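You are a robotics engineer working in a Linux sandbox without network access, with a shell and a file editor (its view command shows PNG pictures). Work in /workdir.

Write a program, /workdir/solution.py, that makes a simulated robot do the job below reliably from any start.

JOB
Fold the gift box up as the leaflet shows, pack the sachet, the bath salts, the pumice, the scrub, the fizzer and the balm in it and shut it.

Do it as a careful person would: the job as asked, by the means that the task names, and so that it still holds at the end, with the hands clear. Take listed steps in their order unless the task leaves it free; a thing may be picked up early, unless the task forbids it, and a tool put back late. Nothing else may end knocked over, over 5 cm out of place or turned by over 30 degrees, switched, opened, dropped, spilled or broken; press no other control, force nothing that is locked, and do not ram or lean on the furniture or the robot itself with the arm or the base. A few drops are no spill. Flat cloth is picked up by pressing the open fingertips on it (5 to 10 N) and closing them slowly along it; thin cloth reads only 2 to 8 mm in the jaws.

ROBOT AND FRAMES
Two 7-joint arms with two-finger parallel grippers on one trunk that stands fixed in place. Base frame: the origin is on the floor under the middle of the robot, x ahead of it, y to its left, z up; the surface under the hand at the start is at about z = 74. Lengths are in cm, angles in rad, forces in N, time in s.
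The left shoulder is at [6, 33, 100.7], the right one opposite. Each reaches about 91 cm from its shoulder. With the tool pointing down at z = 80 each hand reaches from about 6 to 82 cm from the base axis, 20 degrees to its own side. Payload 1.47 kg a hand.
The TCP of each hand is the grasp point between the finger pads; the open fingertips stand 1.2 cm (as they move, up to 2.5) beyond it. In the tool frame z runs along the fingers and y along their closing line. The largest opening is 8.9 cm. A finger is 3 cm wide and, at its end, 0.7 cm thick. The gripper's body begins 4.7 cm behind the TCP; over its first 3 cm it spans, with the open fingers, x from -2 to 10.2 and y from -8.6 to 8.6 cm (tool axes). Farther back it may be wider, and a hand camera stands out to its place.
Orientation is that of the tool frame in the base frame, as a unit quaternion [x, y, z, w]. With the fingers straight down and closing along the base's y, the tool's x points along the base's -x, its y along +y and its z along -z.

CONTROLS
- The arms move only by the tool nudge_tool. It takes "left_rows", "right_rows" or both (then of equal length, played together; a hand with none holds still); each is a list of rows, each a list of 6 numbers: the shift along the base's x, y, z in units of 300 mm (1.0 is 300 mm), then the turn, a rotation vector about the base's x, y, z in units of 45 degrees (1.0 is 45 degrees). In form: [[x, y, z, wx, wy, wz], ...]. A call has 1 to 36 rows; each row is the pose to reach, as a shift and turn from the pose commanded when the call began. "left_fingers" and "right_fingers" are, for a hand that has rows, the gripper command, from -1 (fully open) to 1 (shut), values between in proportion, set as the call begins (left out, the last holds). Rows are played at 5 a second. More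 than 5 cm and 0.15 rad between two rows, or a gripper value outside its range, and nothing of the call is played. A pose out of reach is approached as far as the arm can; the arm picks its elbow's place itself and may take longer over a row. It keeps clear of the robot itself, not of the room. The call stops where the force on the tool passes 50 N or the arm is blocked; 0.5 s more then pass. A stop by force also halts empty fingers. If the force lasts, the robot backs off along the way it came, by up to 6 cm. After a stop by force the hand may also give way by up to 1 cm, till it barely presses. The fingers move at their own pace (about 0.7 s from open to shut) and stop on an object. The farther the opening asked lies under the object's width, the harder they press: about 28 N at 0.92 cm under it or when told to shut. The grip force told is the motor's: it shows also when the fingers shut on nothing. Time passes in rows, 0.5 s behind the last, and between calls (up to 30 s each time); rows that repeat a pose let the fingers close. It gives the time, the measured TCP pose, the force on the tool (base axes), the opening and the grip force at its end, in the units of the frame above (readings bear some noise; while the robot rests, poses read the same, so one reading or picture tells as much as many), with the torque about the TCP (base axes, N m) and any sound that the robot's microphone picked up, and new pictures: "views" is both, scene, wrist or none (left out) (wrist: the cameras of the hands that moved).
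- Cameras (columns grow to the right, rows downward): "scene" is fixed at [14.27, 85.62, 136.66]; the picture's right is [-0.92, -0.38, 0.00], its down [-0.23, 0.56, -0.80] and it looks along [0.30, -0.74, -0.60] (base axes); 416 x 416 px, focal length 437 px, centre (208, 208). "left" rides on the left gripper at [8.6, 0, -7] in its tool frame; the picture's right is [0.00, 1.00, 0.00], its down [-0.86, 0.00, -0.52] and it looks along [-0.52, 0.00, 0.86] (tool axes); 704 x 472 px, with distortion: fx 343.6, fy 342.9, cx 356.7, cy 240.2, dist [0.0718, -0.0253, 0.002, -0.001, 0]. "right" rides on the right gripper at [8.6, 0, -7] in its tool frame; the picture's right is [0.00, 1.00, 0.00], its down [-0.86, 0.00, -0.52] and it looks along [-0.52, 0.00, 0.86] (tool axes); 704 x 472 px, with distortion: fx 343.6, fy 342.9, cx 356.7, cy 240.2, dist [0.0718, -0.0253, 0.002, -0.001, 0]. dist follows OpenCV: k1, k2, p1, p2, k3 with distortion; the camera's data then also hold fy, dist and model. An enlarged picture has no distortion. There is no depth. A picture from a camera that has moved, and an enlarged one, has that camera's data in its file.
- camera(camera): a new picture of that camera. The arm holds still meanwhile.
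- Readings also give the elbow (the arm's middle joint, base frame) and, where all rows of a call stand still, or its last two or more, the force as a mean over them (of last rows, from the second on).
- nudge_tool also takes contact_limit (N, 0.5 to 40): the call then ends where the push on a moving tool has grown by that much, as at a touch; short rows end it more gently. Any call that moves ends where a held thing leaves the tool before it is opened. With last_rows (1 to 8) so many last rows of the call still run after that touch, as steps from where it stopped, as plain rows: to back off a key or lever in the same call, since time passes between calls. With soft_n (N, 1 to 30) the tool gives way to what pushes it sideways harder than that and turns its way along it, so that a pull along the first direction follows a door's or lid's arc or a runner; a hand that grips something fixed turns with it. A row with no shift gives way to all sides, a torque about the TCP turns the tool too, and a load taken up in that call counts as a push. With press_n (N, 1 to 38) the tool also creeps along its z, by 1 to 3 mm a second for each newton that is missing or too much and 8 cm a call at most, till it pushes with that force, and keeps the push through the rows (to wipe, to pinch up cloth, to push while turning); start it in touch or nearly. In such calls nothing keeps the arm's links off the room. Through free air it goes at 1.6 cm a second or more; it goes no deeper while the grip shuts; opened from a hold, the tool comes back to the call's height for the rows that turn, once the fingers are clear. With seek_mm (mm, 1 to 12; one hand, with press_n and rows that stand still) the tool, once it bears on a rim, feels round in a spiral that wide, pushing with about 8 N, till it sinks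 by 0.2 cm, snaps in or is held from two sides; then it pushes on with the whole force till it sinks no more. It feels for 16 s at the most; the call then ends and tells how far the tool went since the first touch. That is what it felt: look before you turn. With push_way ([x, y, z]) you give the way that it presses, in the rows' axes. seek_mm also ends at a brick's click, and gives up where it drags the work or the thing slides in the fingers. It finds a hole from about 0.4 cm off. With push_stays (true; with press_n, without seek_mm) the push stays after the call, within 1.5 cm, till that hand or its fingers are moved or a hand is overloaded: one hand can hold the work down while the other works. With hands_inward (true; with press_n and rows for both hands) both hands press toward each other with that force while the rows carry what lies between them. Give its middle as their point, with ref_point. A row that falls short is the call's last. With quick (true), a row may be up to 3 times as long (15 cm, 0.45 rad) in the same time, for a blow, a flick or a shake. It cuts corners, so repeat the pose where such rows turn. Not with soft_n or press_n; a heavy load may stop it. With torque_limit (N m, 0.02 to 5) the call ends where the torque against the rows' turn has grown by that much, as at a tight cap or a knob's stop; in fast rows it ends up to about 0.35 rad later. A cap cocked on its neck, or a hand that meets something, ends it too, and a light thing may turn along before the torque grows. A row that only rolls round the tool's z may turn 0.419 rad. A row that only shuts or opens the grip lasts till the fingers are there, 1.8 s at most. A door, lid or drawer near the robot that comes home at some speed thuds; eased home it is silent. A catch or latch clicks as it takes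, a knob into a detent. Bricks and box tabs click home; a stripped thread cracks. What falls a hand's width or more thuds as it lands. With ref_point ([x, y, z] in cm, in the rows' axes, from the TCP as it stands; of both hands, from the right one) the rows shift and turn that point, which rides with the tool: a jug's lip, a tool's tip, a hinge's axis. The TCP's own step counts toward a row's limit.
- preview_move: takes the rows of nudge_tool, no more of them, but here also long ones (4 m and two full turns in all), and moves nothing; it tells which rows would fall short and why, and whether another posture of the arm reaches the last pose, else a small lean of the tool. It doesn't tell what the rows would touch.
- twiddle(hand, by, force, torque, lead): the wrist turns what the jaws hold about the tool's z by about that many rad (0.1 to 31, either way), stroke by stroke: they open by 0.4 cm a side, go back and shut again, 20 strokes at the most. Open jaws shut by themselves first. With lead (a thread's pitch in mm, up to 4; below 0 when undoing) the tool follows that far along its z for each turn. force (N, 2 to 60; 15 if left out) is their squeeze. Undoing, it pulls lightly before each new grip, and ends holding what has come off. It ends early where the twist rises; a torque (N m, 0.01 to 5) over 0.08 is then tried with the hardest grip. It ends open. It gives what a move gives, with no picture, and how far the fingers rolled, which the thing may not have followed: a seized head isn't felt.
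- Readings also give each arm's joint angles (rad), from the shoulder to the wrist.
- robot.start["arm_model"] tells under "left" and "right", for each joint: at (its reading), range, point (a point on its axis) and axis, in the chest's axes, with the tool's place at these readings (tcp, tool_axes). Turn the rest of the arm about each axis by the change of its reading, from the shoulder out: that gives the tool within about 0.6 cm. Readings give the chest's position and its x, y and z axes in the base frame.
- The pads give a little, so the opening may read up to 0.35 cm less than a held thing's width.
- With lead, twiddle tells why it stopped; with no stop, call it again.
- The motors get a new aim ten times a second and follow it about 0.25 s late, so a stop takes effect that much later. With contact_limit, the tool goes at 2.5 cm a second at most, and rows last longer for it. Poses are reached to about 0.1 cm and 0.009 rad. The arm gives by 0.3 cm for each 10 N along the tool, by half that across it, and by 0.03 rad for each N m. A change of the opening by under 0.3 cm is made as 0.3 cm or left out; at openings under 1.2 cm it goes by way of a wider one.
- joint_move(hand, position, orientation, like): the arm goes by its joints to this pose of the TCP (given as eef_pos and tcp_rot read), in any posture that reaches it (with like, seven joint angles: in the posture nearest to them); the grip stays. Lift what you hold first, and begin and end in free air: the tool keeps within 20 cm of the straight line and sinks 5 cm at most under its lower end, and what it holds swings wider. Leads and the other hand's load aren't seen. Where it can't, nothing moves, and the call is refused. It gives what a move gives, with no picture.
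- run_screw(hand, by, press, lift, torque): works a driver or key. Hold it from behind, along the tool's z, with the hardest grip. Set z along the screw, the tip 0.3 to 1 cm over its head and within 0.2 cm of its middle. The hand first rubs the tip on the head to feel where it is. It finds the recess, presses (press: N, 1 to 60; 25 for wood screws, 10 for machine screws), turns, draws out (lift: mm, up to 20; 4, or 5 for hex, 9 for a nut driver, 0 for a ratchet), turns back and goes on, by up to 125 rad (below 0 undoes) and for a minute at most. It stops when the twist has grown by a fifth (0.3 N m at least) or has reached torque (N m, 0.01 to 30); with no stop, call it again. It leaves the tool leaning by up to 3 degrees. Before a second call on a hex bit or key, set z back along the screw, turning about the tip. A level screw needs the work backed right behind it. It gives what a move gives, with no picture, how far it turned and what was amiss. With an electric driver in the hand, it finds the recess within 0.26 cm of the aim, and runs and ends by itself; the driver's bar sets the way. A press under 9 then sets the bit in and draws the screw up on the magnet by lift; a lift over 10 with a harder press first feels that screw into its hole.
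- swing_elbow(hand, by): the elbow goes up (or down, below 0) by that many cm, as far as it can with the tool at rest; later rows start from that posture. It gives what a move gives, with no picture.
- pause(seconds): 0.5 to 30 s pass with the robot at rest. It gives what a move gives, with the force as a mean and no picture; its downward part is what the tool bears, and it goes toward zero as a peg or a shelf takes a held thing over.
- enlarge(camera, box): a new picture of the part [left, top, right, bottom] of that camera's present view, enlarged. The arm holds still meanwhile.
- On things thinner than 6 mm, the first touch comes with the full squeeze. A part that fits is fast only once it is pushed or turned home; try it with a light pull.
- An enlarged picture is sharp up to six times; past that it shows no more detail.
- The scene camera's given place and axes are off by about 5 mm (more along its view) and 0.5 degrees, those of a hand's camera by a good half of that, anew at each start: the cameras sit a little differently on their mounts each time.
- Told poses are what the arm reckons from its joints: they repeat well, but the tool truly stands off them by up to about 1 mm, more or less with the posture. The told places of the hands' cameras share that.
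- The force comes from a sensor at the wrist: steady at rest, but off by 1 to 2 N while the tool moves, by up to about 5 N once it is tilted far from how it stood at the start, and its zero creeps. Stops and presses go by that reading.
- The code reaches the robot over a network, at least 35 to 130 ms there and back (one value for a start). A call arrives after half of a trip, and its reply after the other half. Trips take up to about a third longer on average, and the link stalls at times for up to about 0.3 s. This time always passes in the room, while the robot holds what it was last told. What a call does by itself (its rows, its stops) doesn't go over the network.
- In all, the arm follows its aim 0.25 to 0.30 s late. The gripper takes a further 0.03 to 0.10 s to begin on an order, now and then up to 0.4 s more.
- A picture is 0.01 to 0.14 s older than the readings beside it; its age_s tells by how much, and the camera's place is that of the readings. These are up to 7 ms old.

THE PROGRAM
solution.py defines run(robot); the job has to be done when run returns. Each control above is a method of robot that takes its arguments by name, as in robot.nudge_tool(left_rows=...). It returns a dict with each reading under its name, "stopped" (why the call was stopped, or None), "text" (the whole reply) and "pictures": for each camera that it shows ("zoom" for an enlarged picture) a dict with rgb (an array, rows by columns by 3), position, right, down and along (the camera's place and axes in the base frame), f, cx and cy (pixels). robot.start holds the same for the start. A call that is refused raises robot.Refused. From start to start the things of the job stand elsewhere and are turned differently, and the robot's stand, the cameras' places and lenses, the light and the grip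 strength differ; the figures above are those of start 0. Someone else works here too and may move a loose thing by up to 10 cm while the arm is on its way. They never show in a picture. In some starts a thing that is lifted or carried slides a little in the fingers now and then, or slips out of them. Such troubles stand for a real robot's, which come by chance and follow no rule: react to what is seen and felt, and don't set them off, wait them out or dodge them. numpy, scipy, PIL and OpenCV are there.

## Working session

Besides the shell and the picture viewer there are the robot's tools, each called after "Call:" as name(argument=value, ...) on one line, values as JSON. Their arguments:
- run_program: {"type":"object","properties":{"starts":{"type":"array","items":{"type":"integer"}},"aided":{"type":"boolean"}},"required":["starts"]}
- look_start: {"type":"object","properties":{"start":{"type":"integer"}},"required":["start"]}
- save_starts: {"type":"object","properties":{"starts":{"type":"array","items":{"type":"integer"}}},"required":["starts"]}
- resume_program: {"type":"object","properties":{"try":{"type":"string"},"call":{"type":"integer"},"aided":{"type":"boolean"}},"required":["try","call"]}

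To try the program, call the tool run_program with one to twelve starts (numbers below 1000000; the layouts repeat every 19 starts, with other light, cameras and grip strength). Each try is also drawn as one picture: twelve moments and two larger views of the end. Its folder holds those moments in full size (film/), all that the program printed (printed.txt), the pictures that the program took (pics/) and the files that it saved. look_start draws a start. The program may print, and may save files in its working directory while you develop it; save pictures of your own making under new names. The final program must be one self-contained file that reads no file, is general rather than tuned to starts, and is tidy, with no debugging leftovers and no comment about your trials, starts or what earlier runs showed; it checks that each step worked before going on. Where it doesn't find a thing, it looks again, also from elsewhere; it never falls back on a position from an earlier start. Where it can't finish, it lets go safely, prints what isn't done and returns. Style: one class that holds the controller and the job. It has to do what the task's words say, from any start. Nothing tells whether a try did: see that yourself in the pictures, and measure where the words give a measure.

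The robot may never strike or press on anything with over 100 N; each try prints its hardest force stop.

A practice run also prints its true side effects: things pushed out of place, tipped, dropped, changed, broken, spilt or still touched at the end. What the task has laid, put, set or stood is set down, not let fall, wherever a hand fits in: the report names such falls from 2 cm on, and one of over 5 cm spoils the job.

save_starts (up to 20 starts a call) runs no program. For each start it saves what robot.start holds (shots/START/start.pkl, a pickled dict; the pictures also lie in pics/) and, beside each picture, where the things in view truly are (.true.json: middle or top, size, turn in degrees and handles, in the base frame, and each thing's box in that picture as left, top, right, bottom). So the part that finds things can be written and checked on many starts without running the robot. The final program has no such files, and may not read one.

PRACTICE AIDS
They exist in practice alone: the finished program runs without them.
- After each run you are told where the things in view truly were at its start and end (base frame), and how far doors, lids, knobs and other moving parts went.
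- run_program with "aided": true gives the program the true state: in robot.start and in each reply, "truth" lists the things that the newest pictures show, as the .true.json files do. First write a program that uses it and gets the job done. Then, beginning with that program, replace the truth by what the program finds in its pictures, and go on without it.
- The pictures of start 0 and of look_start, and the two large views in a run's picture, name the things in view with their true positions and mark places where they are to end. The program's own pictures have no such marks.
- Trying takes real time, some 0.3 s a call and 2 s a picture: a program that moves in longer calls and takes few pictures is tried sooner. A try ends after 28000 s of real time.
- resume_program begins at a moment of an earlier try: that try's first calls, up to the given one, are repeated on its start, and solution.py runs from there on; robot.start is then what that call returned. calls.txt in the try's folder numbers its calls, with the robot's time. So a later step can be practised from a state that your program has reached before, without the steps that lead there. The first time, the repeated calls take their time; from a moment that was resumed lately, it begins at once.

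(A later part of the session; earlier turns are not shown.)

View /workdir/runs/126_start464/film.png

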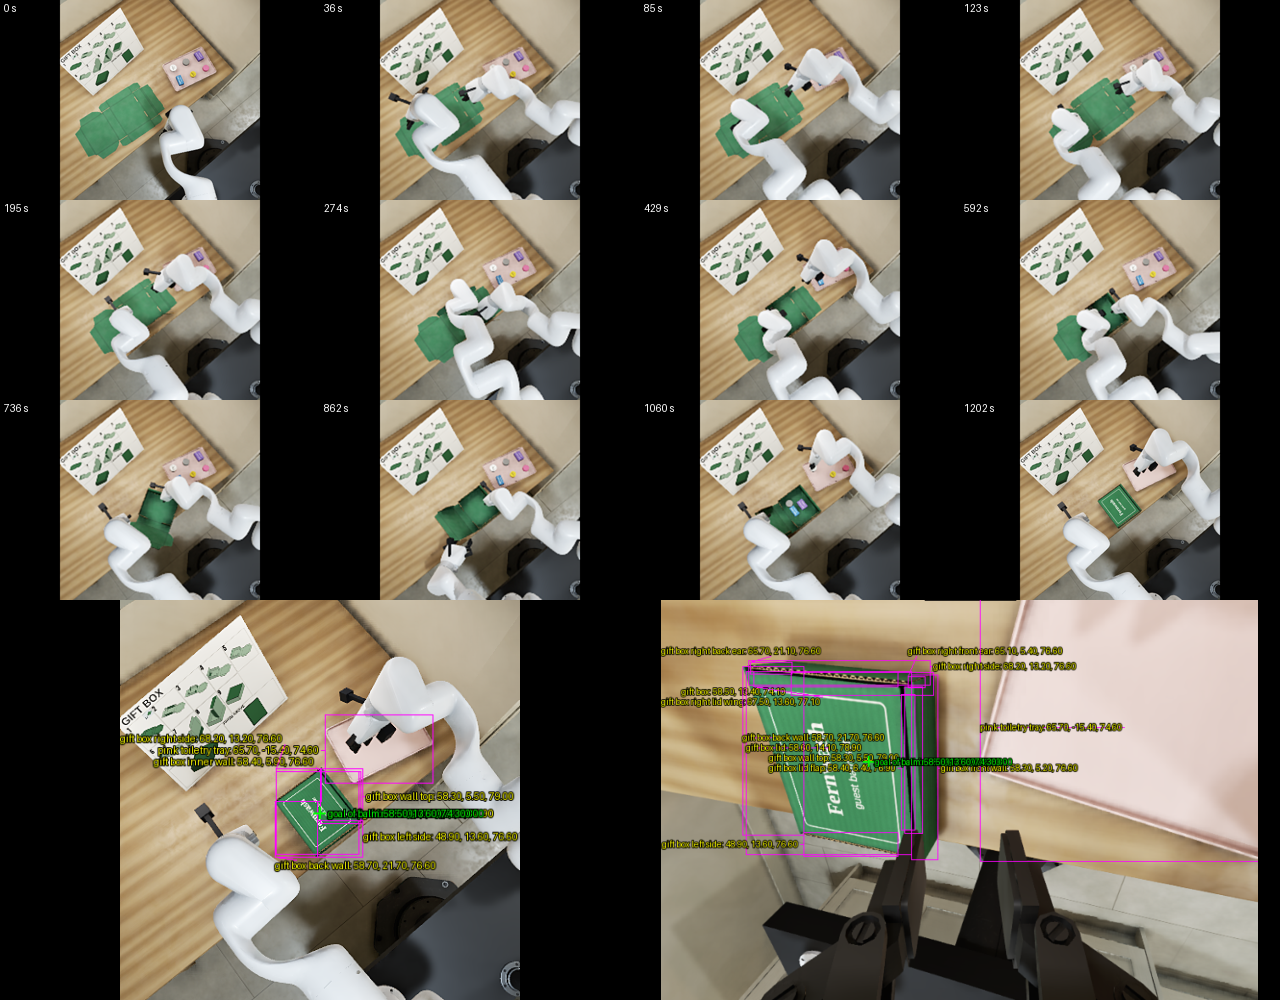

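View /workdir/c.png

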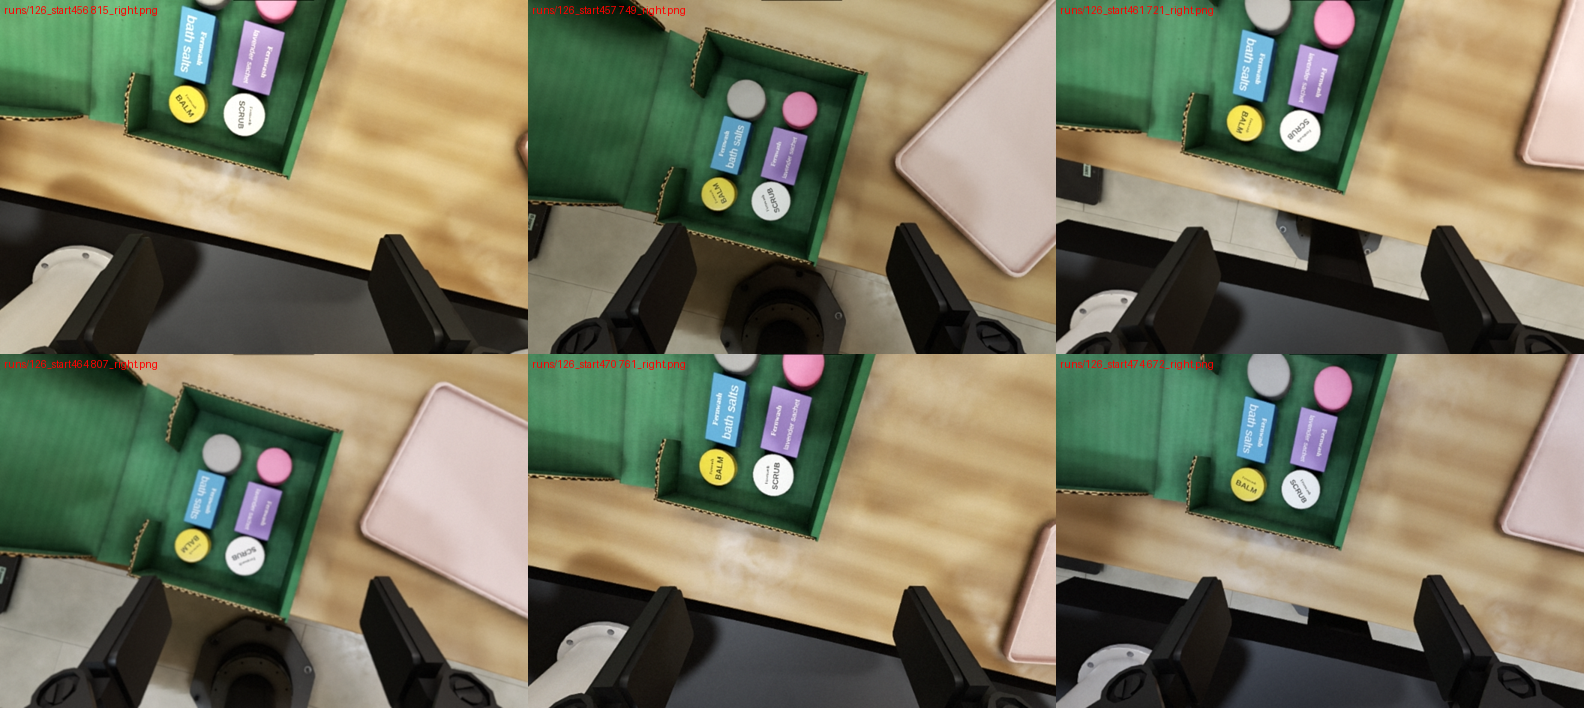

